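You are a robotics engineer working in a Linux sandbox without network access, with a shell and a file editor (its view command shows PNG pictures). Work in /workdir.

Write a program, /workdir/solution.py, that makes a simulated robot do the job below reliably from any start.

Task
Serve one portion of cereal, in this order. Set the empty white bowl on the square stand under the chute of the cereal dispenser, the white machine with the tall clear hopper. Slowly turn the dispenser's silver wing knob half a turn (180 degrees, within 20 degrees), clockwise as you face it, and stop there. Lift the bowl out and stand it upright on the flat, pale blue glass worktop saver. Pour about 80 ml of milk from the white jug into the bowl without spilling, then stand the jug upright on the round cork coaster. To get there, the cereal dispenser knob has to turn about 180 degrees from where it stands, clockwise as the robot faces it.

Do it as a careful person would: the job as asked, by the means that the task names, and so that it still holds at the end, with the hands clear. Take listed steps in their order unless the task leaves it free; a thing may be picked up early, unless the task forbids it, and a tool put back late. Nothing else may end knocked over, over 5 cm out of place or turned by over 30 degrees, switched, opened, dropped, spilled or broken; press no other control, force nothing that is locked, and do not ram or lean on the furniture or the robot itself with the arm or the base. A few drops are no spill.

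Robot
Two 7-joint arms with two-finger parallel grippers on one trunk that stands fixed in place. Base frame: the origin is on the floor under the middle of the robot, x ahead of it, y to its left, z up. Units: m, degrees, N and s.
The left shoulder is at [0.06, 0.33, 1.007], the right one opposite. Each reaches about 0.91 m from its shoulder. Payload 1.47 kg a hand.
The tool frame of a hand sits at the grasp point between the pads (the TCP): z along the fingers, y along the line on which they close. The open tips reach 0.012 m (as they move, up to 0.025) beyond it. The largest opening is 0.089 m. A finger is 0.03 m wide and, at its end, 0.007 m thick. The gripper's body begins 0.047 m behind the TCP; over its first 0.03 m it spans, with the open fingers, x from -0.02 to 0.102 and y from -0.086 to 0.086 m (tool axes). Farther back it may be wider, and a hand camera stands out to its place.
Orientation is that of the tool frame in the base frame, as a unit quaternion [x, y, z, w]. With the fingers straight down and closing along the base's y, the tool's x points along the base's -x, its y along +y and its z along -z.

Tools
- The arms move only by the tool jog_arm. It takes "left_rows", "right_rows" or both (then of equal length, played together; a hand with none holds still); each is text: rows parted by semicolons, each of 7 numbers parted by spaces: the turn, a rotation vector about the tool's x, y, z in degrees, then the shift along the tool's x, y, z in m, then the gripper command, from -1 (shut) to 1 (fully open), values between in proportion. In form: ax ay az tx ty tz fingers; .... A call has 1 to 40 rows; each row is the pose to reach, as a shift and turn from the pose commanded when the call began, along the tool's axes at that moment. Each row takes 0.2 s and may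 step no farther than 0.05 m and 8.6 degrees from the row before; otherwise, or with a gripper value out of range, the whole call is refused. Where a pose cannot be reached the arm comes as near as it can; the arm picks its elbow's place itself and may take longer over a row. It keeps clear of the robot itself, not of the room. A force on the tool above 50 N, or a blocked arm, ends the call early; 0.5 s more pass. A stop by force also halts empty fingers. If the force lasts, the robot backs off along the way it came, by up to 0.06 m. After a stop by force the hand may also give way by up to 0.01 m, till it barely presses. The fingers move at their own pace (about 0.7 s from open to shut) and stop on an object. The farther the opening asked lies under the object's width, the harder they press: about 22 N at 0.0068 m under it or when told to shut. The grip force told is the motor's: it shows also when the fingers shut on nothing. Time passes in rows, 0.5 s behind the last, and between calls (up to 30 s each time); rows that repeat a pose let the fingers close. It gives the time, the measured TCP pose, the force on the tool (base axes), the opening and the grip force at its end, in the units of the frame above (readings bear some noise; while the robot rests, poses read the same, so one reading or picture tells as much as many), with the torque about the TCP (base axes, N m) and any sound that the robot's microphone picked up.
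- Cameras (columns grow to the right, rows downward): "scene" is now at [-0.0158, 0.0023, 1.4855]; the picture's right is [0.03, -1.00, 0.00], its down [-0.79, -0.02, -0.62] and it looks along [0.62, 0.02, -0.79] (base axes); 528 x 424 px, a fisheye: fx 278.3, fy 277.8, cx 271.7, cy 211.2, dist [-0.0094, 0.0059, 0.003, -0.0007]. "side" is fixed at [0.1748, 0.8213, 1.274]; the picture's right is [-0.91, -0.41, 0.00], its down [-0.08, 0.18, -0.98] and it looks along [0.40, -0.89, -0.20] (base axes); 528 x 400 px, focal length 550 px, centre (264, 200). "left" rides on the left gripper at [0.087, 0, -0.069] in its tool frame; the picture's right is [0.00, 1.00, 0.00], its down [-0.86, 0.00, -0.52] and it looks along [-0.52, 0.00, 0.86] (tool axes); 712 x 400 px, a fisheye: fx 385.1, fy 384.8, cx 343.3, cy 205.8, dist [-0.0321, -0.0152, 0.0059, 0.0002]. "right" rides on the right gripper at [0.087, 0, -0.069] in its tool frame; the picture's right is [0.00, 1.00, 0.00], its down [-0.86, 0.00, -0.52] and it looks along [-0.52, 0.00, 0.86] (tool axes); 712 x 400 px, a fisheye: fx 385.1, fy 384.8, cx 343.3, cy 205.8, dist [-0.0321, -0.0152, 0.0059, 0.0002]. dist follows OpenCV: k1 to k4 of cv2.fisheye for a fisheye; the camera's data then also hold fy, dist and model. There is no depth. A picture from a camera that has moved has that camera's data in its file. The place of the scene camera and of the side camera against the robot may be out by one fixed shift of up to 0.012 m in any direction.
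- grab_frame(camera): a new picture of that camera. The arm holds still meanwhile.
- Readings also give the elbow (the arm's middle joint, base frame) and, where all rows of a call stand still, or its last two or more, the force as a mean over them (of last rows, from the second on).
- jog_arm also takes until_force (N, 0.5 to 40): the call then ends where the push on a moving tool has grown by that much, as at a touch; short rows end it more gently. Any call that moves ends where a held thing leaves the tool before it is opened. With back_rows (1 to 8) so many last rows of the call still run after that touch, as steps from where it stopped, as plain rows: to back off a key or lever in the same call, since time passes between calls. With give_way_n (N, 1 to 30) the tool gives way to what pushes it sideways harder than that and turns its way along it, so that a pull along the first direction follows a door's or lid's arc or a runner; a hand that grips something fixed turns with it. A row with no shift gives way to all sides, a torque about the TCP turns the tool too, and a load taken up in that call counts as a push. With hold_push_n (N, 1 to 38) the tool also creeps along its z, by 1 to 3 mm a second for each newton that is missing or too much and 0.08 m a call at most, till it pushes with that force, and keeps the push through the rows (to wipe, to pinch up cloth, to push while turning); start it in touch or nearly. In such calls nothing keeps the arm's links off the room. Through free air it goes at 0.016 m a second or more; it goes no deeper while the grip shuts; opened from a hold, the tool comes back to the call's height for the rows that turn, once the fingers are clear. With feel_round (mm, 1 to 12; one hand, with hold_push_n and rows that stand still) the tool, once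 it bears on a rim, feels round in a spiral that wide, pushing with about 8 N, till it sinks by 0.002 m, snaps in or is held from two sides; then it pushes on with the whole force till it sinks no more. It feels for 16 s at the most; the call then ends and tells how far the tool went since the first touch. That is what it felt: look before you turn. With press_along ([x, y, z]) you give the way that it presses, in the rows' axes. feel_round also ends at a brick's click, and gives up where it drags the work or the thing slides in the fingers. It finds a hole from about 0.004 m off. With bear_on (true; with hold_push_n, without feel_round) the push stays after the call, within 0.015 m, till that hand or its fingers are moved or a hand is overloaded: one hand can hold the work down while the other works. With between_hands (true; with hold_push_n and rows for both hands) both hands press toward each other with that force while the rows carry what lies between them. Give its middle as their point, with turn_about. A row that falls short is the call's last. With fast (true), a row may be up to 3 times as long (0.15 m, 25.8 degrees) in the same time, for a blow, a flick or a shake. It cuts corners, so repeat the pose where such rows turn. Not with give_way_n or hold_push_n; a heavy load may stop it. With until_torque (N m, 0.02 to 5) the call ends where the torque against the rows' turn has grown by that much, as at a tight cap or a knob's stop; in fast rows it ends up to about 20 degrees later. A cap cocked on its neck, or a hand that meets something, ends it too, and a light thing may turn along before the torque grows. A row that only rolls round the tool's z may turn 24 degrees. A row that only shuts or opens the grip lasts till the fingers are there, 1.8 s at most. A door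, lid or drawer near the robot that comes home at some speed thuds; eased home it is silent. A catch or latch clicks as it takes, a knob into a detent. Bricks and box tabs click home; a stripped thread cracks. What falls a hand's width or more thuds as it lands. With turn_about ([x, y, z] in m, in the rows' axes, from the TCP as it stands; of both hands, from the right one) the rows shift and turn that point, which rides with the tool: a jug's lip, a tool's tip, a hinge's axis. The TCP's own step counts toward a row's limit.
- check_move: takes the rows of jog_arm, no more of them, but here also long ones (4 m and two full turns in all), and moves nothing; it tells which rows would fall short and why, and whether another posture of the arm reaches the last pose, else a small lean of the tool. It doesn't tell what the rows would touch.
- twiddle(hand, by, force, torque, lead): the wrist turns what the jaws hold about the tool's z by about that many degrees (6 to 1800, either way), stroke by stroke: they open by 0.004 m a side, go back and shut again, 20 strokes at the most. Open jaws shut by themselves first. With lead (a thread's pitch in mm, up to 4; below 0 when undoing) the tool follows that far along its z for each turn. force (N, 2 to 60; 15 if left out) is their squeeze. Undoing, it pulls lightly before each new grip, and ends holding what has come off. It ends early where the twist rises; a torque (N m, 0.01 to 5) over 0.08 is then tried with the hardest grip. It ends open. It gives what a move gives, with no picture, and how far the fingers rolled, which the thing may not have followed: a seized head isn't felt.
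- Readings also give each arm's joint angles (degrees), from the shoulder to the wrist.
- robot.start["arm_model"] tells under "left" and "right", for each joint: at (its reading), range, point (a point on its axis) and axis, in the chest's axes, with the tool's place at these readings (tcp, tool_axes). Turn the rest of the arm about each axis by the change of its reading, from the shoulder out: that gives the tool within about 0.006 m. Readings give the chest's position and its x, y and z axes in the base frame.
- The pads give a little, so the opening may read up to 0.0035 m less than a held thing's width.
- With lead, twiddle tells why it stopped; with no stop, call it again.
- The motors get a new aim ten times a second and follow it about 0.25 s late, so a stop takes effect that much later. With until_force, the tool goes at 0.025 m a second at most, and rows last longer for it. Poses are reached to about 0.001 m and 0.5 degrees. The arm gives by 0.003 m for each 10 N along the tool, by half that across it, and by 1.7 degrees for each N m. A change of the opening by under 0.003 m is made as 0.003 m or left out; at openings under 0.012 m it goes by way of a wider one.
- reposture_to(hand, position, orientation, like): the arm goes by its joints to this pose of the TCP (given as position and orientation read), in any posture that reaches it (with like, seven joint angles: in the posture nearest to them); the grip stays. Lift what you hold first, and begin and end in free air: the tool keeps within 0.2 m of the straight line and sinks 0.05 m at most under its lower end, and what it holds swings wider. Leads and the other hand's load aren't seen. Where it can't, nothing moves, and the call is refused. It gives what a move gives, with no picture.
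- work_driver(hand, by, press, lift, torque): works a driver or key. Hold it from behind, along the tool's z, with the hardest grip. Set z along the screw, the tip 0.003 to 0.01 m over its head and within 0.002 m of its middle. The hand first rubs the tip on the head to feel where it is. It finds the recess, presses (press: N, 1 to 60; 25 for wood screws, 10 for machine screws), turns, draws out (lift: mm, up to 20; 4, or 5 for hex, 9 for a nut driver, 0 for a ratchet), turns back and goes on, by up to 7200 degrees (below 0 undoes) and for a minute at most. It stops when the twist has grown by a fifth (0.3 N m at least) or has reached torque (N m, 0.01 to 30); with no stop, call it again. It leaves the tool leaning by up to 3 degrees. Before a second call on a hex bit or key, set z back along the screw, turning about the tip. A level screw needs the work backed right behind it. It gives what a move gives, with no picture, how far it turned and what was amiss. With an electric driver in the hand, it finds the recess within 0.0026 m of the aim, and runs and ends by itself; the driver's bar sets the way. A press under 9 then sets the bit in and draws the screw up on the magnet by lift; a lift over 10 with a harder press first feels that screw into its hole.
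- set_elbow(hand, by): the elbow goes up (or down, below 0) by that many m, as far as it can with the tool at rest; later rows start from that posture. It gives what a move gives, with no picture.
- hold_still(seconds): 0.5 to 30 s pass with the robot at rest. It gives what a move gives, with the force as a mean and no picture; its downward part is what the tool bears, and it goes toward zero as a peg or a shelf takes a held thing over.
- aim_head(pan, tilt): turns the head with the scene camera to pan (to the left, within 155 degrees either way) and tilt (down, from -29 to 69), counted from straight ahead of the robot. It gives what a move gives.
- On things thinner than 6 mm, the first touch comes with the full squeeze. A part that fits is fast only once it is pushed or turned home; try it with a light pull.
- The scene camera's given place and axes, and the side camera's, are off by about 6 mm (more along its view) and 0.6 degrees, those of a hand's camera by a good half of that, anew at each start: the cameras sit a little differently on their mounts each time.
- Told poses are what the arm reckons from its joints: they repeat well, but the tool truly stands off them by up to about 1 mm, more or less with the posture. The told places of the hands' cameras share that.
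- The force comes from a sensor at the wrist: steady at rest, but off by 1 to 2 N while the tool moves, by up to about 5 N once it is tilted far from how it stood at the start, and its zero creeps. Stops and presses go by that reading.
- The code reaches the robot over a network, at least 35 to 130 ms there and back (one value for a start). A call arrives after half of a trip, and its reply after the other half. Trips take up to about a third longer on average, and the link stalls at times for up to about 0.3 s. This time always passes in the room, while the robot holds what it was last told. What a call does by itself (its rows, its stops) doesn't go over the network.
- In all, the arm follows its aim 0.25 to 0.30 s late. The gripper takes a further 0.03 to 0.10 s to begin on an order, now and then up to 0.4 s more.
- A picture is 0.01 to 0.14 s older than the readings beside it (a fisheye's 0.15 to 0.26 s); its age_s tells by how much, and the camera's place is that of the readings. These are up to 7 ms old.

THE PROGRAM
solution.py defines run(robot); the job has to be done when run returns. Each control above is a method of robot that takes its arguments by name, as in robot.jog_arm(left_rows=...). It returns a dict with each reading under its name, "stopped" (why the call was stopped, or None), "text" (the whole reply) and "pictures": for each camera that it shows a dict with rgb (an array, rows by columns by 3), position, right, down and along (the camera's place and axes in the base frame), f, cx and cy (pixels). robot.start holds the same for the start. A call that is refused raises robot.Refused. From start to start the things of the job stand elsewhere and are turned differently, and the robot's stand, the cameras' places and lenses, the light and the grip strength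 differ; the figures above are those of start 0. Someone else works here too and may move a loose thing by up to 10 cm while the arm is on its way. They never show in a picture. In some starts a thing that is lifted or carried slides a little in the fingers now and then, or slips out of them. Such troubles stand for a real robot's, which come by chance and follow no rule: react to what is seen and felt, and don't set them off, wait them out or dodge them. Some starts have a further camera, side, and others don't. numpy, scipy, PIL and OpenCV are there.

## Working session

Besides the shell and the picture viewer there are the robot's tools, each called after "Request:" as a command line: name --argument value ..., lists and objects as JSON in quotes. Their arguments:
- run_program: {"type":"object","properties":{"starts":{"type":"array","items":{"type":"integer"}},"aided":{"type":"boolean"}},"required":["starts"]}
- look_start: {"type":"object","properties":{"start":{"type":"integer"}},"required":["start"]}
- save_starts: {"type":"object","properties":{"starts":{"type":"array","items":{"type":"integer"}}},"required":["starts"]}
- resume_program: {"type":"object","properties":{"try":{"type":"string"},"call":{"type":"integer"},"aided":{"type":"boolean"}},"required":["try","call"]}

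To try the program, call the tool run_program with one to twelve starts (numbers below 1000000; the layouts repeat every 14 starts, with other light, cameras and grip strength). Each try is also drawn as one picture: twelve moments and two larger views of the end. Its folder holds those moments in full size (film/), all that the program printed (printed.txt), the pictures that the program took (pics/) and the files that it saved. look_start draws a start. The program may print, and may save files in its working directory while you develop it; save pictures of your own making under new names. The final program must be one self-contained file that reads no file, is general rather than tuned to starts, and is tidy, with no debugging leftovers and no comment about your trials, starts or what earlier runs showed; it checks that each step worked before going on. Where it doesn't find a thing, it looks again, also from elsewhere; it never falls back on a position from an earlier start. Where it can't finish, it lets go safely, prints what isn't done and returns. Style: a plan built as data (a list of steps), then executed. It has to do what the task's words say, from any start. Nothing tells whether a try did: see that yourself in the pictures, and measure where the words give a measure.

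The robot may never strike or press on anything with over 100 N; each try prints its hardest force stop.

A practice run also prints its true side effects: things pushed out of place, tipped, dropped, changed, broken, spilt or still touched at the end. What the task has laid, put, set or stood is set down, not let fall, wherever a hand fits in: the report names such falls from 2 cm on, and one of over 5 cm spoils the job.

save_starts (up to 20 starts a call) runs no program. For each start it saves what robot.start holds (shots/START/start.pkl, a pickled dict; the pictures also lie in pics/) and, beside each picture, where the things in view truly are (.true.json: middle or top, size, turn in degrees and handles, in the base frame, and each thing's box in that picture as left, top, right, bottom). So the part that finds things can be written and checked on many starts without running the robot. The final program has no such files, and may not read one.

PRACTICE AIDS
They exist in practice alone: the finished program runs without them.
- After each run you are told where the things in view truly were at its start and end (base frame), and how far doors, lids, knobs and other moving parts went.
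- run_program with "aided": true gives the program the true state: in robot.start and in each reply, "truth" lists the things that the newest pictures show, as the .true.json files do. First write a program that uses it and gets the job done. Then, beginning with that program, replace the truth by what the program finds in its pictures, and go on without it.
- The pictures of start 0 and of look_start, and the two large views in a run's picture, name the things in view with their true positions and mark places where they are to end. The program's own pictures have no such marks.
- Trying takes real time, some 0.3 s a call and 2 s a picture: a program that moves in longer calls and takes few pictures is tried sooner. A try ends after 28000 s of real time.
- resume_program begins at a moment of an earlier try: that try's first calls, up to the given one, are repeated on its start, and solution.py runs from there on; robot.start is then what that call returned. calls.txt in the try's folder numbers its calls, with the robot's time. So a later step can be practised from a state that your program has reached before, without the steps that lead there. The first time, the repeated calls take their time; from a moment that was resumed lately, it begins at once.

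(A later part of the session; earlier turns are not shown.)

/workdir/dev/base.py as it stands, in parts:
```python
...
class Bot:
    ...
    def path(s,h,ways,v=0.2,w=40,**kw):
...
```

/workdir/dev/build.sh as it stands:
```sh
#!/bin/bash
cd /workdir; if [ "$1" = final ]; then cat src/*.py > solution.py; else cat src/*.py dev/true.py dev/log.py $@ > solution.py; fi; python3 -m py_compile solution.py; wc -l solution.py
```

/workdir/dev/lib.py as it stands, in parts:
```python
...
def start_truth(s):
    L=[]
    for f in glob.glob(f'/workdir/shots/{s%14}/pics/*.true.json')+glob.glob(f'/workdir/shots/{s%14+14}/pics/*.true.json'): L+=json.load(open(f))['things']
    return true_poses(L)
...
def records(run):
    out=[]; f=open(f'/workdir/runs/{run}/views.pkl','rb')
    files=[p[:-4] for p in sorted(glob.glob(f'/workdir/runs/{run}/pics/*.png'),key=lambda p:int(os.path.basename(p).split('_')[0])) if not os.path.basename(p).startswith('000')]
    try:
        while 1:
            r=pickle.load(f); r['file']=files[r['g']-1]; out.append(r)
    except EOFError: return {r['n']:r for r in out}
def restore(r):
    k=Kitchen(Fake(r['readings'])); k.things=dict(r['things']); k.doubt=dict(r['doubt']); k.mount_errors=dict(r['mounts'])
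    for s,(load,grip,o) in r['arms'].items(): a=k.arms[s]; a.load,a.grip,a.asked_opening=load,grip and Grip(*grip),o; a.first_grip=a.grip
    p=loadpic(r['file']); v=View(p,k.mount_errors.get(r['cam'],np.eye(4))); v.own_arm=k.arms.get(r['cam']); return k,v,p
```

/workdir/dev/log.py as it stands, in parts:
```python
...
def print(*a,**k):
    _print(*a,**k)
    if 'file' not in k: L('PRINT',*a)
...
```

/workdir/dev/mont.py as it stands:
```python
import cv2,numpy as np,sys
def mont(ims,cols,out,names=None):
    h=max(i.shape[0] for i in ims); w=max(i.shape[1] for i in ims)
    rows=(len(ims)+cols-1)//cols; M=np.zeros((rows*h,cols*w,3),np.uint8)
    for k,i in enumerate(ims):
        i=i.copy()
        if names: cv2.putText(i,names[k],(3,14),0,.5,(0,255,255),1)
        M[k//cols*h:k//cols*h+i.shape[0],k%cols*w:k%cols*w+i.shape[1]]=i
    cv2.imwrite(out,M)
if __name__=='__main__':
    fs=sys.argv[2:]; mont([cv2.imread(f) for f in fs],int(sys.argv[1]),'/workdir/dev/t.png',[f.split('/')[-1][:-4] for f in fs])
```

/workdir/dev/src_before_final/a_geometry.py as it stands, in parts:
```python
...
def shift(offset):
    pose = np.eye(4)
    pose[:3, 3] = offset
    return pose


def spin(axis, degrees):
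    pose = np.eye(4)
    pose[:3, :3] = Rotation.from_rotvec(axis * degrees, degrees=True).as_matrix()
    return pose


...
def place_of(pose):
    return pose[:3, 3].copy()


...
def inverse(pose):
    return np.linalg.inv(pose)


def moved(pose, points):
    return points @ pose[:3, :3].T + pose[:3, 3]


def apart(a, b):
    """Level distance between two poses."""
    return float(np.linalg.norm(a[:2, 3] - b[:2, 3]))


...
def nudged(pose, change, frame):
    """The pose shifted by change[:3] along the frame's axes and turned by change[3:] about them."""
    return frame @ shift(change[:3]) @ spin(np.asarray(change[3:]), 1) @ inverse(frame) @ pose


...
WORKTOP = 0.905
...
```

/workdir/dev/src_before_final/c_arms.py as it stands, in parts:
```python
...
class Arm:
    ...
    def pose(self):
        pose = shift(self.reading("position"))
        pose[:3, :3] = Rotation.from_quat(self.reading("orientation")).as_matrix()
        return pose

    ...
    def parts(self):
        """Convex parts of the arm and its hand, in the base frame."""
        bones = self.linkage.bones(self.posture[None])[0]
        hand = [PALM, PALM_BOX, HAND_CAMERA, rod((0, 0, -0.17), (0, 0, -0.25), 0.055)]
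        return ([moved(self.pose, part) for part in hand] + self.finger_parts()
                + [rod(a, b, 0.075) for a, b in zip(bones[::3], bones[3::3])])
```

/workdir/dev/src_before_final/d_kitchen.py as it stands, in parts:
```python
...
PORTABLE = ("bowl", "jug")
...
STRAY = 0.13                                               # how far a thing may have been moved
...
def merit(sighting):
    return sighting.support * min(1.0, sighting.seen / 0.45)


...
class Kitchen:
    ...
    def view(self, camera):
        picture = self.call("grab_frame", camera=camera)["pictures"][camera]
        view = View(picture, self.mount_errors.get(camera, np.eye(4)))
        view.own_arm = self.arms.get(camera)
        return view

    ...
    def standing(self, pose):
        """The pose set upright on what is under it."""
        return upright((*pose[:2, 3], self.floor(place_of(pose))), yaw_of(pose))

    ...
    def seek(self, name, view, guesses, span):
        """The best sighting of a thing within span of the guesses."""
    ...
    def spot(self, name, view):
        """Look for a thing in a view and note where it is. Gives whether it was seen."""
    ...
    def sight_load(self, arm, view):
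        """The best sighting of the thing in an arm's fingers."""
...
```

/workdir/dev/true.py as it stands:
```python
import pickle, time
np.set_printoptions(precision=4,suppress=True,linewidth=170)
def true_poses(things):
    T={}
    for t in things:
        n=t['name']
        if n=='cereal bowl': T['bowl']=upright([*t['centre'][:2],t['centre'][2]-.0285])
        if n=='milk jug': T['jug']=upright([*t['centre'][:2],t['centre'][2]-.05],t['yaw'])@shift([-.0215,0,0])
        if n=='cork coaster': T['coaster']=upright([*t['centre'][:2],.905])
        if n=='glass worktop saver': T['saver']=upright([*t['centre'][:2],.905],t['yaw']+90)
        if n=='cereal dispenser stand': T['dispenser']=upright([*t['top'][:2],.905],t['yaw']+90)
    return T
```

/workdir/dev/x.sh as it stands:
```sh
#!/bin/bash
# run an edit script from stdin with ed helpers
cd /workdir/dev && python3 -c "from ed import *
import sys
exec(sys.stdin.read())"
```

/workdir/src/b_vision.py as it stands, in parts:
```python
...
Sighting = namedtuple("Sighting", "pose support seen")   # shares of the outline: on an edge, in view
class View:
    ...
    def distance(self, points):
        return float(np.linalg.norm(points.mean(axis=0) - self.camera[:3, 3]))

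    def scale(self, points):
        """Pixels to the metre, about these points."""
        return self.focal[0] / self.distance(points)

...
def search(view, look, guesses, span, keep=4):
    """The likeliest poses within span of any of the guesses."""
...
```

```bash
cd /workdir; cat > dev/t44.py <<'E'
from lib import *
O=pickle.load(open('dev/spots0.pkl','rb'))+pickle.load(open('dev/spots1.pkl','rb'))
rows=[]
for o in O:
    a=Sighting(*o['a']); b=o['b'] and Sighting(*o['b']); d=np.linalg.norm(o['eye']-place_of(o['true'])); el=(o['eye'][2]-WORKTOP)/d
    o.update(A=a,B=b,d=d,el=el,ea=apart(a.pose,o['true'])*1000,eb=b and apart(b.pose,o['true'])*1000)
print('tracked: error by merit and elevation (n, median, max) mm, hand cameras')
for lo,hi in((.55,.65),(.65,.75),(.75,.85),(.85,1.01)):
    line=f'{lo}: '
    for e0,e1 in((0,.3),(.3,.45),(.45,.6),(.6,1.1)):
        e=[o['ea'] for o in O if o['cam']!='scene' and lo<=merit(o['A'])<hi and e0<=o['el']<e1]
        line+=f'  el{e0}:({len(e)},{np.median(e) if e else 0:.1f},{max(e,default=0):.1f})'
    e=[o['ea'] for o in O if o['cam']=='scene' and lo<=merit(o['A'])<hi]
    print(line,f'| scene ({len(e)},{np.median(e) if e else 0:.1f},{max(e,default=0):.1f})')
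print('false finds by seek (error > 8 mm), best first')
for o in sorted((o for o in O if o['B'] and o['eb']>8),key=lambda o:-merit(o['B']))[:22]:
    print(o['run'][4:],o['n'],o['cam'],o['name'],f"d{o['d']:.2f} el{o['el']:.2f} old {o['A'].support:.2f}/{o['A'].seen:.2f} new {o['B'].support:.2f}/{o['B'].seen:.2f} m{merit(o['B']):.2f} err{o['eb']:.0f}")
print('worst tracked with merit>.55')
for o in sorted((o for o in O if merit(o['A'])>.55),key=lambda o:-o['ea'])[:12]:
    print(o['run'][4:],o['n'],o['cam'],o['name'],f"d{o['d']:.2f} el{o['el']:.2f} {o['A'].support:.2f}/{o['A'].seen:.2f} err{o['ea']:.0f}")
for name in('saver','dispenser','coaster'):
  for cam in('scene','hand'):
    m=np.array([merit(o['A']) for o in O if o['name']==name and (o['cam']=='scene')==(cam=='scene')]); print(name,cam,len(m),np.histogram(m,[0,.55,.7,.8,.9,1.01])[0])
E
python3 dev/t44.py
```

```text
tracked: error by merit and elevation (n, median, max) mm, hand cameras
0.55:   el0:(1,4.1,4.1)  el0.3:(28,2.5,10.6)  el0.45:(12,1.3,3.7)  el0.6:(25,1.4,3.7) | scene (4,3.1,4.2)
0.65:   el0:(0,0.0,0.0)  el0.3:(31,3.0,15.6)  el0.45:(5,1.7,5.4)  el0.6:(49,1.5,3.5) | scene (2,2.7,2.8)
0.75:   el0:(2,5.4,7.9)  el0.3:(11,2.8,8.2)  el0.45:(1,2.3,2.3)  el0.6:(34,1.3,4.6) | scene (1,1.3,1.3)
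0.85:   el0:(24,3.1,6.9)  el0.3:(65,4.1,7.8)  el0.45:(24,2.1,4.1)  el0.6:(113,1.4,5.8) | scene (496,2.3,8.8)
false finds by seek (error > 8 mm), best first
start110 117 right dispenser d0.63 el0.29 old 0.85/1.00 new 0.92/1.00 m0.92 err8
start2015 153 right dispenser d0.67 el0.39 old 0.75/1.00 new 0.82/1.00 m0.82 err8
start2018 51 left dispenser d0.51 el0.32 old 0.54/0.93 new 0.80/0.53 m0.80 err38
start102 50 left dispenser d0.49 el0.34 old 0.73/0.81 new 0.77/0.70 m0.77 err25
start102 46 left dispenser d0.53 el0.34 old 0.76/0.75 new 0.77/0.63 m0.77 err28
start2015 98 left dispenser d0.39 el0.78 old 0.89/0.26 new 0.76/0.56 m0.76 err66
start108 129 scene saver d0.97 el0.61 old 0.96/0.29 new 0.76/0.48 m0.76 err131
start30 70 left dispenser d0.52 el0.31 old 0.58/0.91 new 0.76/0.53 m0.76 err36
start110 115 right dispenser d0.70 el0.37 old 0.68/1.00 new 0.75/1.00 m0.75 err8
start2022 45 left dispenser d0.61 el0.42 old 0.73/0.81 new 0.75/0.72 m0.75 err19
start2026 79 left dispenser d0.54 el0.33 old 0.55/0.96 new 0.74/0.67 m0.74 err34
start35 48 left dispenser d0.60 el0.31 old 0.72/0.77 new 0.74/0.79 m0.74 err14
start104 51 left dispenser d0.50 el0.33 old 0.68/0.74 new 0.74/0.52 m0.74 err56
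start104 47 left dispenser d0.54 el0.33 old 0.69/0.67 new 0.73/0.51 m0.73 err39
start35 52 left dispenser d0.57 el0.30 old 0.67/0.72 new 0.72/0.70 m0.72 err22
start2026 73 left dispenser d0.54 el0.33 old 0.56/0.96 new 0.72/0.67 m0.72 err29
start2022 47 left dispenser d0.54 el0.32 old 0.69/0.66 new 0.72/0.52 m0.72 err36
start100 53 left dispenser d0.52 el0.32 old 0.56/0.93 new 0.72/0.55 m0.72 err36
start2018 99 scene saver d1.01 el0.59 old 0.95/0.23 new 0.79/0.40 m0.71 err133
start2022 51 left dispenser d0.51 el0.32 old 0.65/0.73 new 0.71/0.57 m0.71 err39
start2014 62 left dispenser d0.47 el0.37 old 0.71/0.60 new 0.71/0.51 m0.71 err23
start107 47 left dispenser d0.40 el0.45 old 0.70/0.63 new 0.70/0.60 m0.70 err33
worst tracked with merit>.55
start35 52 left dispenser d0.57 el0.30 0.67/0.72 err16
start35 48 left dispenser d0.60 el0.31 0.72/0.77 err13
start35 46 left dispenser d0.66 el0.40 0.60/1.00 err11
start2026 79 left dispenser d0.54 el0.33 0.55/0.96 err10
start2026 83 left dispenser d0.52 el0.32 0.56/0.94 err10
start100 54 scene dispenser d0.93 el0.65 0.98/1.00 err9
start2026 73 left dispenser d0.54 el0.33 0.56/0.96 err9
start29 66 scene dispenser d0.94 el0.64 0.96/0.60 err8
start110 115 right dispenser d0.70 el0.37 0.68/1.00 err8
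start2015 153 right dispenser d0.67 el0.39 0.75/1.00 err8
start100 69 scene dispenser d0.93 el0.65 0.96/0.60 err8
start29 159 scene dispenser d0.94 el0.64 0.98/1.00 err8
saver scene 201 [ 24   6   0   2 169]
saver hand 181 [112  28  15  13  13]
dispenser scene 171 [ 13   0   0   0 158]
dispenser hand 498 [148  77  59  32 182]
coaster scene 181 [ 13   0   0   6 162]
coaster hand 78 [72  0  1  1  4]
```

```bash
cd /workdir; dev/x.sh <<'E'
sub(D,'''            if best.support < 0.85 or best.seen < 0.3:
                other = self.seek(name, view, [known @ spin(Z, yaw) for yaw in yaws], STRAY)
                best = other if merit(other) > max(merit(best) + 0.1, 0.7) else best
''','''            if best.support < 0.85:
                other = self.seek(name, view, [known @ spin(Z, yaw) for yaw in yaws], STRAY)
                convincing = merit(other) > (0.7 if name in PORTABLE else 0.85)
                best = other if convincing and other.support > best.support + 0.1 else best
''')
sub(D,'''        doubt = 0.002 + 0.01 * view.distance(best.pose[None, :3, 3])
''','''        ray = place_of(view.camera) - place_of(best.pose)
        doubt = 0.002 + 0.004 * (ray @ ray) / ray[2] / merit(best) ** 2       # far, flat or faint sightings count less
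''')
sub(F,"kitchen.standing(arm.load_pose), 0.01\n","kitchen.standing(arm.load_pose), 0.015\n")
sub(B,'''    widest = np.clip(2 * slack[:3].max() * view.scale(moved(guess, look.parts[0])), 4, 28)
''','''    scale = view.scale(moved(guess, look.parts[0]))
    widest, tolerance = np.clip(2 * slack[:3].max() * scale, 4, 28), np.clip(0.0008 * scale, 1.5, 2.5)
''')
sub(B,'reach or 2, look.tone)','reach or tolerance + 0.5, look.tone)')
sub(B,'(np.abs(offsets) < 1.5)','(np.abs(offsets) < tolerance)')
E
cat > dev/t45.py <<'E'
# held things: support of right fits, and what happens when the thing has slid unknown to the program
import os; os.environ['OMP_NUM_THREADS']=os.environ['OPENBLAS_NUM_THREADS']='1'
from lib import *
import re
rng=np.random.default_rng(int(sys.argv[1]))
runs=sorted(os.path.basename(d) for p in('017','018') for d in glob.glob(f'/workdir/runs/{p}_start*'))
res={}
for run in runs[int(sys.argv[1])::2]:
    R=records(run)
    ms=list(re.finditer(r'#(\d+) \w+ hold (\w+) ([\d.]+)/([\d.]+) best ([\d.]+) n(\d+).*?grip \[(.*?)\]',open(f'/workdir/runs/{run}/log.txt',errors='ignore').read()))
    kinds={}
    for m in ms: kinds.setdefault(m[2]+('' if m[2]=='bowl' else '-top' if float(m[7].split(',')[2])>66 else '-side'),[]).append(m)
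    for kind,l in kinds.items():
        for m in (min(l,key=lambda m:float(m[5])),l[rng.integers(len(l))]):
            k,v,p=restore(R[int(m[1])]); arm=k.arms[R[int(m[1])]['cam']]
            s=k.sight_load(arm,v)
            if s.seen<.2: continue
            e=res.setdefault(kind,dict(right=[],found=0,missed=[],unsure=0)); e['right'].append(round(s.support,2))
            up=rng.uniform(.012,.025); wrong=nudged(s.pose,(rng.uniform(-.005,.005),0,0,0,0,0),arm.pose); wrong=shift(up*Z)@wrong
            arm.grip=arm.grip._replace(tool=inverse(wrong)@arm.pose); t=k.sight_load(arm,v)
            err=np.linalg.norm(place_of(t.pose)-place_of(s.pose))
            if err<.006: e['found']+=1
            elif t.support>=.5: e['missed'].append((round(t.support,2),round(up*1000),round(err*1000)))
            else: e['unsure']+=1
for kind,e in res.items(): print(kind,'right',sorted(e['right'])[:6],'n',len(e['right']),'found',e['found'],'unsure',e['unsure'],'missed',e['missed'])
E
(python3 dev/t45.py 0 > dev/o0.txt 2>&1 &); python3 dev/t45.py 1; sleep 20; cat dev/o0.txt
```

```text
jug-top right [0.64, 0.68, 0.69, 0.69, 0.72, 0.73] n 24 found 21 unsure 0 missed [(0.7, 12, 9), (0.99, 21, 12), (0.79, 14, 12)]
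bowl right [0.65, 0.78, 0.81, 0.81, 0.82, 0.82] n 23 found 2 unsure 1 missed [(0.99, 18, 13), (0.78, 17, 15), (0.65, 19, 13), (0.9, 20, 10), (0.68, 23, 19), (0.87, 19, 14), (0.82, 23, 17), (0.77, 18, 13), (0.81, 18, 11), (0.93, 17, 8), (0.77, 23, 14), (0.82, 17, 14), (0.82, 21, 16), (0.81, 13, 11), (0.8, 22, 18), (0.79, 17, 16), (0.67, 15, 13), (0.8, 21, 17), (0.95, 13, 7), (0.72, 16, 10)]
jug-side right [0.77, 0.81, 0.81, 0.82, 0.82, 0.82] n 24 found 12 unsure 6 missed [(0.55, 16, 25), (0.63, 12, 13), (0.59, 16, 18), (0.56, 23, 42), (0.67, 16, 22), (0.52, 14, 25)]
jug-top right [0.66, 0.69, 0.7, 0.7, 0.71, 0.71] n 24 found 16 unsure 0 missed [(0.75, 16, 21), (0.75, 12, 21), (0.77, 13, 20), (0.74, 14, 9), (0.74, 17, 14), (0.77, 22, 21), (0.77, 24, 21), (0.74, 23, 17)]
bowl right [0.66, 0.75, 0.77, 0.77, 0.8, 0.8] n 22 found 3 unsure 4 missed [(0.71, 24, 21), (0.99, 21, 15), (0.76, 17, 26), (0.66, 21, 17), (0.65, 14, 14), (0.79, 17, 8), (0.99, 13, 7), (0.99, 21, 15), (0.72, 24, 18), (0.97, 18, 18), (0.65, 19, 17), (0.69, 23, 14), (0.98, 24, 16), (0.74, 12, 8), (0.95, 13, 9)]
jug-side right [0.78, 0.78, 0.83, 0.84, 0.84, 0.85] n 24 found 14 unsure 5 missed [(0.52, 23, 36), (0.59, 13, 15), (0.52, 22, 30), (0.52, 18, 36), (0.53, 20, 41)]
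```

```bash
cd /workdir; dev/x.sh <<'E'
sub(D,'if best.support < 0.7 and best.seen > 0.15:','if best.support < 0.8 and best.seen > 0.15:')
E
cat > dev/t46.py <<'E'
# replay the spot() calls of whole runs with the present rules; beliefs of supports are carried along
import os; os.environ['OMP_NUM_THREADS']=os.environ['OPENBLAS_NUM_THREADS']='1'
from lib import *
import re
for run in sys.argv[1:]:
    R=records(run); T0=start_truth(int(run.split('start')[1])); mine,doubt={}, {}; worst={}; last=None; unseen=0
    for m in re.finditer(r'#(\d+) (\w+) spot (\w+) (True|False)',open(f'/workdir/runs/{run}/log.txt',errors='ignore').read()):
        n,cam,name=int(m[1]),m[2],m[3]
        if n not in R or 'scene' not in R[n]['mounts']: continue
        if last!=n: k,v,p=restore(R[n]); last=n
        if name in PORTABLE and not R[n]['true']: continue
        k.things.update(mine); k.doubt.update(doubt)
        if name in PORTABLE and name in k.doubt: k.doubt[name]=1
        ok=k.spot(name,v); unseen+=(not ok) and m[4]=='True'
        if name not in PORTABLE and name in k.things: mine[name],doubt[name]=k.things[name],k.doubt[name]
        true=(R[n]['true'] if name in PORTABLE else T0).get(name)
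        if ok and true is not None:
            e=apart(k.things[name],true)*1000
            if e>worst.get(name,(0,))[0]: worst[name]=(round(e,1),n,cam)
    print(run,worst,'newly unseen',unseen,flush=True)
E
(python3 dev/t46.py 018_start2026 017_start108 017_start104 014_start35 014_start30 014_start39 > dev/o0.txt 2>&1 &); python3 dev/t46.py 018_start2015 018_start2018 017_start102 016_start100 014_start29 014_start37; sleep 25; cat dev/o0.txt
```

```text
018_start2015 {'saver': (2.7, 195, 'scene'), 'dispenser': (4.6, 16, 'scene'), 'coaster': (4.0, 15, 'scene')} newly unseen 2
018_start2018 {'saver': (1.6, 17, 'scene'), 'dispenser': (9.4, 16, 'scene'), 'coaster': (2.5, 87, 'scene')} newly unseen 3
017_start102 {'saver': (2.5, 25, 'right'), 'dispenser': (6.7, 51, 'scene'), 'coaster': (1.1, 159, 'scene')} newly unseen 0
016_start100 {'saver': (1.9, 17, 'scene'), 'dispenser': (10.3, 16, 'scene'), 'coaster': (5.0, 16, 'scene')} newly unseen 1
014_start29 {'saver': (2.8, 16, 'scene'), 'dispenser': (6.6, 16, 'scene'), 'coaster': (2.8, 26, 'scene'), 'bowl': (3.3, 66, 'scene'), 'jug': (3.3, 86, 'scene')} newly unseen 1
014_start37 {'saver': (1.7, 32, 'right'), 'dispenser': (1.4, 90, 'right'), 'coaster': (2.7, 146, 'scene'), 'bowl': (2.0, 72, 'left'), 'jug': (2.8, 108, 'scene')} newly unseen 0
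018_start2026 {'saver': (2.1, 33, 'right'), 'dispenser': (5.2, 209, 'scene'), 'coaster': (3.0, 209, 'scene')} newly unseen 0
017_start108 {'saver': (3.7, 33, 'right'), 'dispenser': (3.9, 115, 'right'), 'coaster': (2.8, 16, 'scene')} newly unseen 1
017_start104 {'saver': (2.2, 15, 'scene'), 'dispenser': (4.3, 15, 'scene'), 'coaster': (4.0, 66, 'scene')} newly unseen 3
014_start35 {'saver': (1.6, 33, 'right'), 'dispenser': (5.9, 90, 'right'), 'coaster': (1.3, 86, 'scene'), 'bowl': (3.5, 68, 'scene'), 'jug': (5.8, 114, 'scene')} newly unseen 2
014_start30 {'saver': (1.1, 17, 'scene'), 'dispenser': (7.3, 16, 'scene'), 'coaster': (3.2, 17, 'scene'), 'bowl': (5.4, 16, 'scene'), 'jug': (4.0, 104, 'scene')} newly unseen 0
014_start39 {'saver': (2.6, 30, 'right'), 'dispenser': (7.7, 17, 'scene'), 'coaster': (4.2, 17, 'scene'), 'bowl': (7.5, 149, 'scene'), 'jug': (8.0, 71, 'scene')} newly unseen 0
```

```bash
cd /workdir; cat > dev/t47.py <<'E'
import os; os.environ['OMP_NUM_THREADS']=os.environ['OPENBLAS_NUM_THREADS']='1'
from lib import *
import re
runs=sorted(os.path.basename(d) for p in('017','018') for d in glob.glob(f'/workdir/runs/{p}_start*'))
for run in runs[int(sys.argv[1])::2]:
    R=records(run); T=start_truth(int(run.split('start')[1]))['dispenser']; mine,doubt={}, {}; out=[]; src=None
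    for line in open(f'/workdir/runs/{run}/log.txt',errors='ignore'):
        m=re.search(r'#(\d+) (\w+) spot dispenser',line)
        if m and 'scene' in R[int(m[1])]['mounts']:
            k,v,p=restore(R[int(m[1])]); k.things.update(mine); k.doubt.update(doubt); k.spot('dispenser',v)
            if 'dispenser' in k.things:
                if not mine or k.things['dispenser'] is not mine['dispenser']: src=m[2]
                mine['dispenser'],doubt['dispenser']=k.things['dispenser'],k.doubt['dispenser']
            last=(np.round((mine['dispenser']-T)[:2,3]*1000).astype(int).tolist(),src) if mine else None
        if 'hold bowl' in line:
            side=line.split()[2]
            if side=='left': at_put=last
            elif not out: out=[at_put,last]; break
    print(run[4:],int(run.split('start')[1])%14,out,flush=True)
E
(python3 dev/t47.py 0 > dev/o0.txt 2>&1 &); python3 dev/t47.py 1; sleep 20; cat dev/o0.txt
```

```text
start102 4 [([0, 0], 'left'), ([-1, 1], 'right')]
start104 6 [([2, 0], 'right'), ([-1, 1], 'right')]
start106 8 [([1, -2], 'right'), ([-2, -2], 'right')]
start108 10 [([0, 3], 'right'), ([0, 3], 'right')]
start110 12 [([-1, 0], 'left'), ([-3, 0], 'right')]
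start112 0 [([0, 0], 'left'), ([-1, -1], 'right')]
start2014 12 [([1, 1], 'left'), ([0, 1], 'right')]
start2016 0 [([0, 0], 'right'), ([1, 2], 'right')]
start2018 2 [([-1, 2], 'right'), ([-1, 2], 'right')]
start2021 5 [([-1, -1], 'right'), ([1, -3], 'right')]
start2024 8 [([-1, 0], 'right'), ([-1, -2], 'right')]
start2026 10 [([-1, 1], 'right'), ([-5, -2], 'right')]
start101 3 [([-1, 0], 'right'), ([-1, 0], 'right')]
start103 5 [([1, 0], 'right'), ([-1, -1], 'right')]
start105 7 [([0, 1], 'right'), ([-1, 0], 'right')]
start107 9 [([1, -1], 'right'), ([-1, -1], 'right')]
start109 11 [([0, 0], 'right'), ([0, 1], 'right')]
start111 13 [([1, 0], 'right'), ([1, -1], 'right')]
start2013 11 [([-1, -1], 'right'), ([-1, -2], 'right')]
start2015 13 [([2, 0], 'right'), ([1, 1], 'right')]
start2017 1 [([-2, 0], 'right'), ([-1, -1], 'right')]
start2019 3 [([0, 3], 'right'), ([-2, 0], 'right')]
start2022 6 [([2, 0], 'right'), ([0, 2], 'right')]
start2025 9 [([-1, 0], 'right'), ([-3, -1], 'right')]
```

```bash
cd /workdir && dev/build.sh final && wc solution.py && python3 -m py_compile solution.py && sed -n 1,420p solution.py
```

```text
1560 solution.py
 1560  8634 74353 solution.py
"""Serve a portion of cereal: bowl under the dispenser, half a turn of its knob,
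bowl onto the worktop saver, 80 ml of milk from the jug, jug onto the coaster.

Poses are 4 x 4 matrices in the base frame; lengths are in m and angles in degrees.
"""
import copy
import functools
import itertools
from collections import namedtuple

import cv2
import numpy as np
from scipy.ndimage import gaussian_filter1d, map_coordinates
from scipy.spatial import ConvexHull
from scipy.spatial.transform import Rotation

X, Y, Z = np.eye(3)


class Trouble(Exception):
    """A step did not work out."""


class Stopped(Trouble):
    """A move ended early, as at a touch."""


class NoWay(Trouble):
    """An arm cannot do this from where the things stand."""


# ---------------------------------------------------------------- geometry

def unit(v):
    return v / (np.linalg.norm(v, axis=-1, keepdims=True) + 1e-12)


def shift(offset):
    pose = np.eye(4)
    pose[:3, 3] = offset
    return pose


def spin(axis, degrees):
    pose = np.eye(4)
    pose[:3, :3] = Rotation.from_rotvec(axis * degrees, degrees=True).as_matrix()
    return pose


def upright(position, yaw=0.0):
    return shift(position) @ spin(Z, yaw)


def place_of(pose):
    return pose[:3, 3].copy()


def yaw_of(pose):
    return float(np.degrees(np.arctan2(pose[1, 0] - pose[0, 1], pose[0, 0] + pose[1, 1])))


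def tilt_of(pose):
    return float(np.degrees(np.arccos(np.clip(pose[2, 2], -1, 1))))


def bearing(vector):
    return float(np.degrees(np.arctan2(vector[1], vector[0])))


def wrapped(degrees):
    return (degrees + 180) % 360 - 180


def inverse(pose):
    return np.linalg.inv(pose)


def moved(pose, points):
    return points @ pose[:3, :3].T + pose[:3, 3]


def apart(a, b):
    """Level distance between two poses."""
    return float(np.linalg.norm(a[:2, 3] - b[:2, 3]))


def turn_between(a, b):
    """Rotation vector in degrees, about a's axes, that takes a to b."""
    return Rotation.from_matrix(a[:3, :3].T @ b[:3, :3]).as_rotvec(degrees=True)


def nudged(pose, change, frame):
    """The pose shifted by change[:3] along the frame's axes and turned by change[3:] about them."""
    return frame @ shift(change[:3]) @ spin(np.asarray(change[3:]), 1) @ inverse(frame) @ pose


def between(waypoints, step, angle):
    """Poses along the waypoints (without the first), at most step and angle apart."""
    poses = []
    for a, b in zip(waypoints, waypoints[1:]):
        way, turn = place_of(b) - place_of(a), turn_between(a, b)
        count = int(max(1, np.ceil(np.linalg.norm(way) / step), np.ceil(np.linalg.norm(turn) / angle)))
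        poses += [shift(way * i / count) @ a @ spin(turn, i / count) for i in range(1, count + 1)]
    return poses


def pointing(heading, pitch):
    """Tool pose with the fingers along a heading, pitched down, and the camera on top."""
    return spin(Z, heading) @ spin(Y, 90 + pitch) @ spin(Z, 180)


# ---------------------------------------------------------------- shapes
# A shape is a list of convex parts, each given by points. A thing's origin is the
# middle of its foot.

def block(xs, ys, zs):
    return np.array(list(itertools.product(xs, ys, zs)), float)


def lathe(profile, at=(0.0, 0.0), count=64):
    """Points of a round part with this (radius, height) profile."""
    a = np.linspace(0, 2 * np.pi, count, endpoint=False)
    return np.vstack([np.column_stack([at[0] + r * np.cos(a), at[1] + r * np.sin(a), np.full(count, z)])
                      for r, z in profile])


BALL = unit(np.vstack([lathe([(np.cos(a), np.sin(a)) for a in np.radians([-60, -30, 0, 30, 60])], count=12),
                       Z, -Z]))


def rod(a, b, radius):
    return np.vstack([BALL * radius + a, BALL * radius + b])


WORKTOP = 0.905

BOWL_RADIUS, BOWL_HEIGHT, BOWL_FOOT = 0.075, 0.057, 0.034
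BOWL_LEAN = 27                      # of its wall at the rim
BOWL = [lathe([(BOWL_FOOT, 0.0), (0.0578, 0.024), (BOWL_RADIUS, 0.055), (0.074, BOWL_HEIGHT - 0.0005)])]

# The jug's handle lies along its x and its spout along its y.
JUG_RADIUS, JUG_HEIGHT, JUG_FOOT = 0.0382, 0.1008, 0.0322
JUG_FLOOR, JUG_INSIDE = 0.004, (0.0292, 0.06)      # inner radius at the foot, and its growth with height
LIP = np.array([0.0, 0.0455, JUG_HEIGHT])
HANDLE_PATH = [(0.036, 0, 0.086), (0.066, 0, 0.086), (0.0717, 0, 0.078),
               (0.0717, 0, 0.033), (0.066, 0, 0.0264), (0.034, 0, 0.0264)]
JUG = [lathe([(JUG_FOOT - 0.002, 0.0), (JUG_FOOT, 0.003), (JUG_RADIUS, 0.0998), (0.0372, JUG_HEIGHT)]),
       np.vstack([lathe([(0.008, 0.0998), (0.007, JUG_HEIGHT)], at=(0, 0.038), count=24),
                  block((-0.0215, 0.0215), (0.0315,), (JUG_HEIGHT,)), [[0, 0.036, 0.07]]]),
       *(rod(a, b, 0.006) for a, b in zip(HANDLE_PATH, HANDLE_PATH[1:]))]

# The dispenser's origin lies under its chute; its knob faces along -x.
STAND_TOP = 0.011
KNOB = np.array([-0.059, 0.0, 0.159])          # middle of the wing's front edge
STAND = block((-0.0847, 0.114), (-0.0845, 0.0845), (0.0025, 0.0095))
COLUMN = block((0.085, 0.115), (-0.029, 0.029), (STAND_TOP, 0.24))
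HOUSING = block((-0.033, 0.085), (-0.034, 0.034), (0.13, 0.19))
WING = block((KNOB[0], -0.033), (-0.0055, 0.0055), (KNOB[2] - 0.025, KNOB[2] + 0.025))
HOPPER = lathe([(0.025, 0.19), (0.063, 0.245), (0.063, 0.39)], at=(0.01, 0), count=24)

SAVER_TOP, COASTER_TOP, COASTER_RADIUS = 0.0045, 0.006, 0.0468
SAVER = [block((-0.14, 0.14), (-0.2, 0.2), (0.002, SAVER_TOP))]
COASTER = [lathe([(COASTER_RADIUS, 0.0), (COASTER_RADIUS, COASTER_TOP)])]

SHAPES = {"bowl": BOWL, "jug": JUG, "saver": SAVER, "coaster": COASTER,
          "dispenser": [STAND, COLUMN, HOUSING, WING, HOPPER]}
UPRIGHTS = {"bowl": BOWL, "jug": JUG, "dispenser": [COLUMN, HOUSING, WING, HOPPER]}
TOPS = {"dispenser": STAND_TOP, "saver": SAVER_TOP, "coaster": COASTER_TOP}

OPEN = 0.089


def both_sides(parts):
    return parts + [part * (1, -1, 1) for part in parts]


def finger_parts(opening):
    """Pad, bracket and links of both fingers at this opening, in the tool frame."""
    half, openings = opening / 2, (0, 0.016, 0.036, 0.07, OPEN)
    tip, out, back = (np.interp(opening, openings, values) for values in (
        (0.0245, 0.025, 0.024, 0.0185, 0.012), (0.052, 0.06, 0.068, 0.081, 0.086), (0.038, 0.0395, 0.043, 0.056, 0.067)))
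    knuckle = block((-0.007, 0.007), (out,), (-back, -back - 0.008))
    return both_sides([block((-0.0155, 0.0155), (half, half + 0.007), (tip - 0.04, tip)),
                       block((-0.008, 0.008), (half + 0.007, half + 0.014), (tip - 0.05, tip - 0.009)),
                       block((-0.015, 0.015), (half + 0.002, half + 0.017), (tip - 0.041, tip - 0.07)),
                       np.vstack([block((-0.008, 0.008), (half + 0.017,), (tip - 0.044, tip - 0.062)), knuckle]),
                       np.vstack([block((-0.007, 0.007), (0.045,), (-back - 0.01, -back - 0.03)), knuckle])])


# The open fingers' ends, as their own camera sees them, and the links that hide their roots.
FINGER_ENDS = both_sides([block((-0.0137, 0.0137), (0.0441, 0.045), (-0.03, 0.0103)),
                          block((-0.0158, 0.0158), (0.045, 0.0515), (-0.03, 0.0098)),
                          block((-0.0078, 0.0078), (0.0515, 0.0584), (-0.03, 0.0007))])
FINGER_LINKS = both_sides([block((-0.02, 0.02), (0.04, 0.075), (-0.06, -0.023))])

PALM = np.vstack([block((-0.017, 0.017), (-0.046, 0.046), (-0.047,)), block((0.028,), (-0.03, 0.03), (-0.047,)),
                  block((-0.019, 0.019), (-0.052, 0.052), (-0.058,)), block((-0.024, 0.034), (-0.032, 0.032), (-0.056,)),
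                  block((-0.03, 0.03), (-0.046, 0.046), (-0.15,)), block((-0.038, 0.038), (-0.025, 0.025), (-0.15,))])
PALM_BOX = block((-0.059, -0.03), (-0.018, 0.018), (-0.122, -0.084))
HAND_CAMERA = np.vstack([block((0.075, 0.111), (-0.013, 0.013), (-0.1, -0.068)), block((0.035,), (-0.01, 0.01), (-0.125,))])


# ---------------------------------------------------------------- seeing

Sighting = namedtuple("Sighting", "pose support seen")   # shares of the outline: on an edge, in view


class View:
    """A picture, its camera, and a mask of the pixels that nothing known covers."""

    def __init__(self, picture, mount_error=np.eye(4)):
        told = shift(picture["position"])
        axes = np.column_stack([picture["right"], picture["down"], picture["along"]])
        told[:3, :3] = Rotation.from_matrix(axes).as_matrix()
        self.camera = told @ mount_error
        self.focal = np.array([picture["f"], picture.get("fy", picture["f"])])
        self.centre = np.array([picture["cx"], picture["cy"]])
        self.dist = picture.get("dist")
        rgb = np.asarray(picture["rgb"], np.float32)
        self.light = rgb.mean(axis=2)
        self.warmth = cv2.GaussianBlur((rgb[..., 0] - rgb[..., 2]) / (rgb[..., 0] + rgb[..., 2] + 30), (0, 0), 0.8)
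        self.free = np.zeros(self.light.shape, np.uint8)
        self.free[3:-3, 3:-3] = 1
        self.pale = np.zeros_like(self.free)         # where a white thing need not stand out

    def pixels(self, points):
        local = (points - self.camera[:3, 3]) @ self.camera[:3, :3]
        radius = np.hypot(local[..., 0], local[..., 1]) + 1e-12
        angle = np.arctan2(radius, local[..., 2])
        if self.dist is None:
            spread = np.tan(np.minimum(angle, 1.5))
        else:
            spread = angle * np.polyval([*self.dist[::-1], 1.0], np.minimum(angle, 1.4) ** 2)
        return self.centre + self.focal * local[..., :2] * (spread / radius)[..., None]

    def distance(self, points):
        return float(np.linalg.norm(points.mean(axis=0) - self.camera[:3, 3]))

    def scale(self, points):
        """Pixels to the metre, about these points."""
        return self.focal[0] / self.distance(points)

    def is_free(self, uv):
        return lookup(self.free, uv) > 0

    def hull(self, points):
        """The closed outline of a convex part as points in space, and its flat picture."""
        rays = points - self.camera[:3, 3]
        ahead = unit(unit(rays).mean(axis=0))
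        across = unit(np.cross(ahead, (0.3, 0.5, 0.81)))
        axes = np.column_stack([across, np.cross(ahead, across)])
        flat = rays @ axes / np.maximum(rays @ ahead, 1e-4)[:, None]
        order = cv2.convexHull((flat * 1000).astype(np.float32), returnPoints=False)[:, 0]
        order = np.append(order, order[0])
        return points[order], flat[order]

    def rim(self, points, spacing):
        """Points along a convex part's outline, about spacing pixels apart, with their tangents."""
        corners, flat = self.hull(points)
        along = np.append(0, np.cumsum(np.linalg.norm(np.diff(flat, axis=0), axis=1) + 1e-9))
        count = int(np.clip(along[-1] * self.focal[0] / spacing, 8, 400))
        at = (np.arange(count) + 0.5) * along[-1] / count
        leg = np.searchsorted(along, at) - 1
        legs = corners[leg + 1] - corners[leg]
        return corners[leg] + legs * ((at - along[leg]) / np.diff(along)[leg])[:, None], unit(legs)

    def cover(self, parts, pose=np.eye(4), grow=0):
        """Mask of the pixels that these parts fill."""
        mask = np.zeros_like(self.free)
        for part in parts:
            points = moved(pose, part)
            if (unit(points - self.camera[:3, 3]) @ self.camera[:3, 2]).min() > -0.3:
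                uv = self.pixels(self.rim(points, 6)[0])
                cv2.fillPoly(mask, [np.round(uv).astype(np.int32)], 1)
        return (cv2.dilate if grow > 0 else cv2.erode)(mask, np.ones((2 * abs(grow) + 1,) * 2, np.uint8))

    def without(self, fronts, backs=()):
        """This view with the parts in front masked, and the edges of those behind."""
        view = copy.copy(self)
        view.free = self.free & (1 - self.cover(fronts, grow=3))
        for part in backs:
            view.free &= 1 - self.cover([part], grow=2) + self.cover([part], grow=-2)
        return view

    def outline(self, parts, pose, spacing=4, blockers=()):
        """Points of a shape's outer outline and their outward normals in the picture."""
        rims = [self.rim(moved(pose, part), spacing) for part in parts]
        polygons = [self.pixels(points).astype(np.float32) for points, _ in rims]
        polygons += [self.pixels(self.rim(moved(pose, part), spacing)[0]).astype(np.float32) for part in blockers]
        kept_points, kept_normals = [], []
        for i, (points, tangents) in enumerate(rims):
            uv = polygons[i].astype(float)
            normals = unit(self.pixels(points + 1e-4 * tangents) - self.pixels(points))[:, ::-1] * (1, -1)
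            normals *= np.sign(np.sum(normals * (uv - uv.mean(axis=0))))
            keep = np.ones(len(uv), bool)
            for j, polygon in enumerate(polygons):
                if j != i:
                    probes = uv + 1.5 * normals
                    near = np.all((probes > polygon.min(axis=0)) & (probes < polygon.max(axis=0)), axis=1)
                    for k in np.flatnonzero(near & keep):
                        keep[k] = cv2.pointPolygonTest(polygon, tuple(probes[k]), False) < 0
            kept_points.append(points[keep])
            kept_normals.append(normals[keep])
        return np.vstack(kept_points), np.vstack(kept_normals)


def lookup(image, uv):
    u = np.clip(np.rint(uv[..., 0]), 0, image.shape[1] - 1).astype(int)
    v = np.clip(np.rint(uv[..., 1]), 0, image.shape[0] - 1).astype(int)
    return image[v, u]


def smooth_lookup(image, uv):
    return map_coordinates(image, [uv[..., 1], uv[..., 0]], order=1, mode="nearest")


# How a thing stands out from what lies round it: (lighter, darker, warmer, cooler).
WHITE, CORK, GLASS, BLACK = (1, 0.35, 2.5, 0), (0.4, 0.2, 2.5, 0), (1, 0, 0, 1.5), (0, 1, 0, 0)
Look = namedtuple("Look", "parts blockers tone")
LOOKS = {"bowl": Look(BOWL, [], WHITE), "jug": Look(JUG, [], WHITE),
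         "saver": Look(SAVER, [], GLASS), "coaster": Look(COASTER, [], CORK),
         "dispenser": Look([STAND], [COLUMN, HOUSING, WING, HOPPER], WHITE)}


def contrast(tone, lighter, warmer):
    return (np.maximum(tone[0] * lighter, -tone[1] * lighter)
            + np.maximum(tone[2] * warmer, -tone[3] * warmer))


def find_edges(view, uv, normals, reach, tone):
    """For each outline point, the offset along its normal to the best edge and that edge's strength."""
    steps = np.arange(-reach - 2, reach + 2.01, 0.5)
    lines = uv[:, None] + steps[:, None] * normals[:, None]
    light = smooth_lookup(view.light, lines)
    fall = -gaussian_filter1d(light, 1.6, order=1) * 6 / (light.max(axis=1, keepdims=True) + 10)
    cooling = -gaussian_filter1d(smooth_lookup(view.warmth, lines), 1.6, order=1) * 6
    response = contrast(tone, fall, cooling)
    peaks = np.zeros_like(response)
    inner = response[:, 1:-1]
    peaks[:, 1:-1] = inner * ((inner >= response[:, :-2]) & (inner >= response[:, 2:]))
    peaks *= (np.abs(steps) <= reach) * view.is_free(lines)
    best = np.clip(np.argmax(peaks * np.exp(-0.5 * (steps / reach) ** 2), axis=1), 1, len(steps) - 2)
    rows = np.arange(len(uv))
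    a, b, c = (response[rows, best + k] for k in (-1, 0, 1))
    offsets = steps[best] + 0.25 * np.clip((c - a) / np.maximum(2 * b - a - c, 1e-6), -1, 1)
    return offsets, peaks[rows, best]


def fit(view, look, guess, slack, frame=None):
    """Settle a shape's outline onto the picture's edges.

    slack says how far the pose is likely to be off, in three shifts along the frame's axes and three turns about them.
    """
    frame = shift(place_of(guess)) if frame is None else frame
    slack = np.asarray(slack, float)
    axes = np.diag(slack)[slack > 0]
    change = np.zeros(len(axes))
    scale = view.scale(moved(guess, look.parts[0]))
    widest, tolerance = np.clip(2 * slack[:3].max() * scale, 4, 28), np.clip(0.0008 * scale, 1.5, 2.5)
    for reach in (*np.geomspace(widest, 2, 7), None):
        pose = nudged(guess, change @ axes, frame)
        points, normals = view.outline(look.parts, pose, blockers=look.blockers)
        uv = view.pixels(points)
        shown = view.is_free(uv)
        if shown.sum() < 10:
            return Sighting(pose, 0.0, 0.0)
        points, normals, uv = points[shown], normals[shown], uv[shown]
        offsets, strength = find_edges(view, uv, normals, reach or tolerance + 0.5, look.tone)
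        weight = np.clip(strength / 0.25, 0, 1)
        if reach is None:
            hits = weight * (np.abs(offsets) < tolerance)
            counted = np.where(lookup(view.pale, uv + 2 * normals), hits, 1).sum()
            return Sighting(pose, float(hits.sum() / (counted + 1)), float(counted / len(shown)))
        own = moved(inverse(pose), points)
        slopes = np.column_stack([
            np.sum((view.pixels(moved(nudged(pose, 0.01 * axis, frame), own)) - uv) * normals, axis=1) / 0.01
            for axis in axes])
        step = np.zeros(len(axes))
        for _ in range(5):
            trust = 0.5 * weight / (1 + ((offsets - slopes @ step) / (0.3 * reach)) ** 2)
            step = np.linalg.solve(slopes.T @ (trust[:, None] * slopes) + np.eye(len(axes)),
                                   slopes.T @ (trust * offsets) - change)
        change += step


class Scorer:
    """Rates how well an outline, shifted about on the worktop, lies on blurred edges."""

    def __init__(self, view, look, blur):
        self.view, self.look = view, look
        light = np.log(cv2.GaussianBlur(view.light, (0, 0), blur) + 15)
        warmth = cv2.GaussianBlur(view.warmth, (0, 0), blur)
        self.slopes = np.dstack([*np.gradient(light)[::-1], *np.gradient(warmth)[::-1]]) * -2.5 * (blur + 0.5)

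    def rate(self, pose, offsets, spacing):
        points, normals = self.view.outline(self.look.parts, pose, spacing, self.look.blockers)
        if len(points) < 6:
            return np.zeros(len(offsets))
        uv = self.view.pixels(points + offsets[:, None])
        slopes, shown = lookup(self.slopes, uv), self.view.is_free(uv)
        tangents = normals[:, ::-1] * (1, -1)
        across = contrast(self.look.tone, (slopes[..., :2] * normals).sum(-1), (slopes[..., 2:] * normals).sum(-1))
        askew = np.abs((slopes[..., :2] * tangents).sum(-1))
        merit = np.maximum(across - askew, 0)
        return (merit / (merit + 0.3) * shown).sum(axis=1) / (shown.sum(axis=1) + 0.15 * len(points) + 3)


def search(view, look, guesses, span, keep=4):
    """The likeliest poses within span of any of the guesses."""
    scale = view.scale(np.array([place_of(guess) for guess in guesses]))
    blur = float(np.clip(0.0025 * scale, 1.2, 4))
    step = 1.4 * blur / scale
    grid = np.arange(-np.ceil(span / step), np.ceil(span / step) + 1) * step
    offsets = block(grid, grid, (0,))
    scorer = Scorer(view, look, blur)
    rated = []
    for guess in guesses:
        scores = scorer.rate(guess, offsets, 2.5 * blur)
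        for _ in range(keep):
            best = np.argmax(scores)
```

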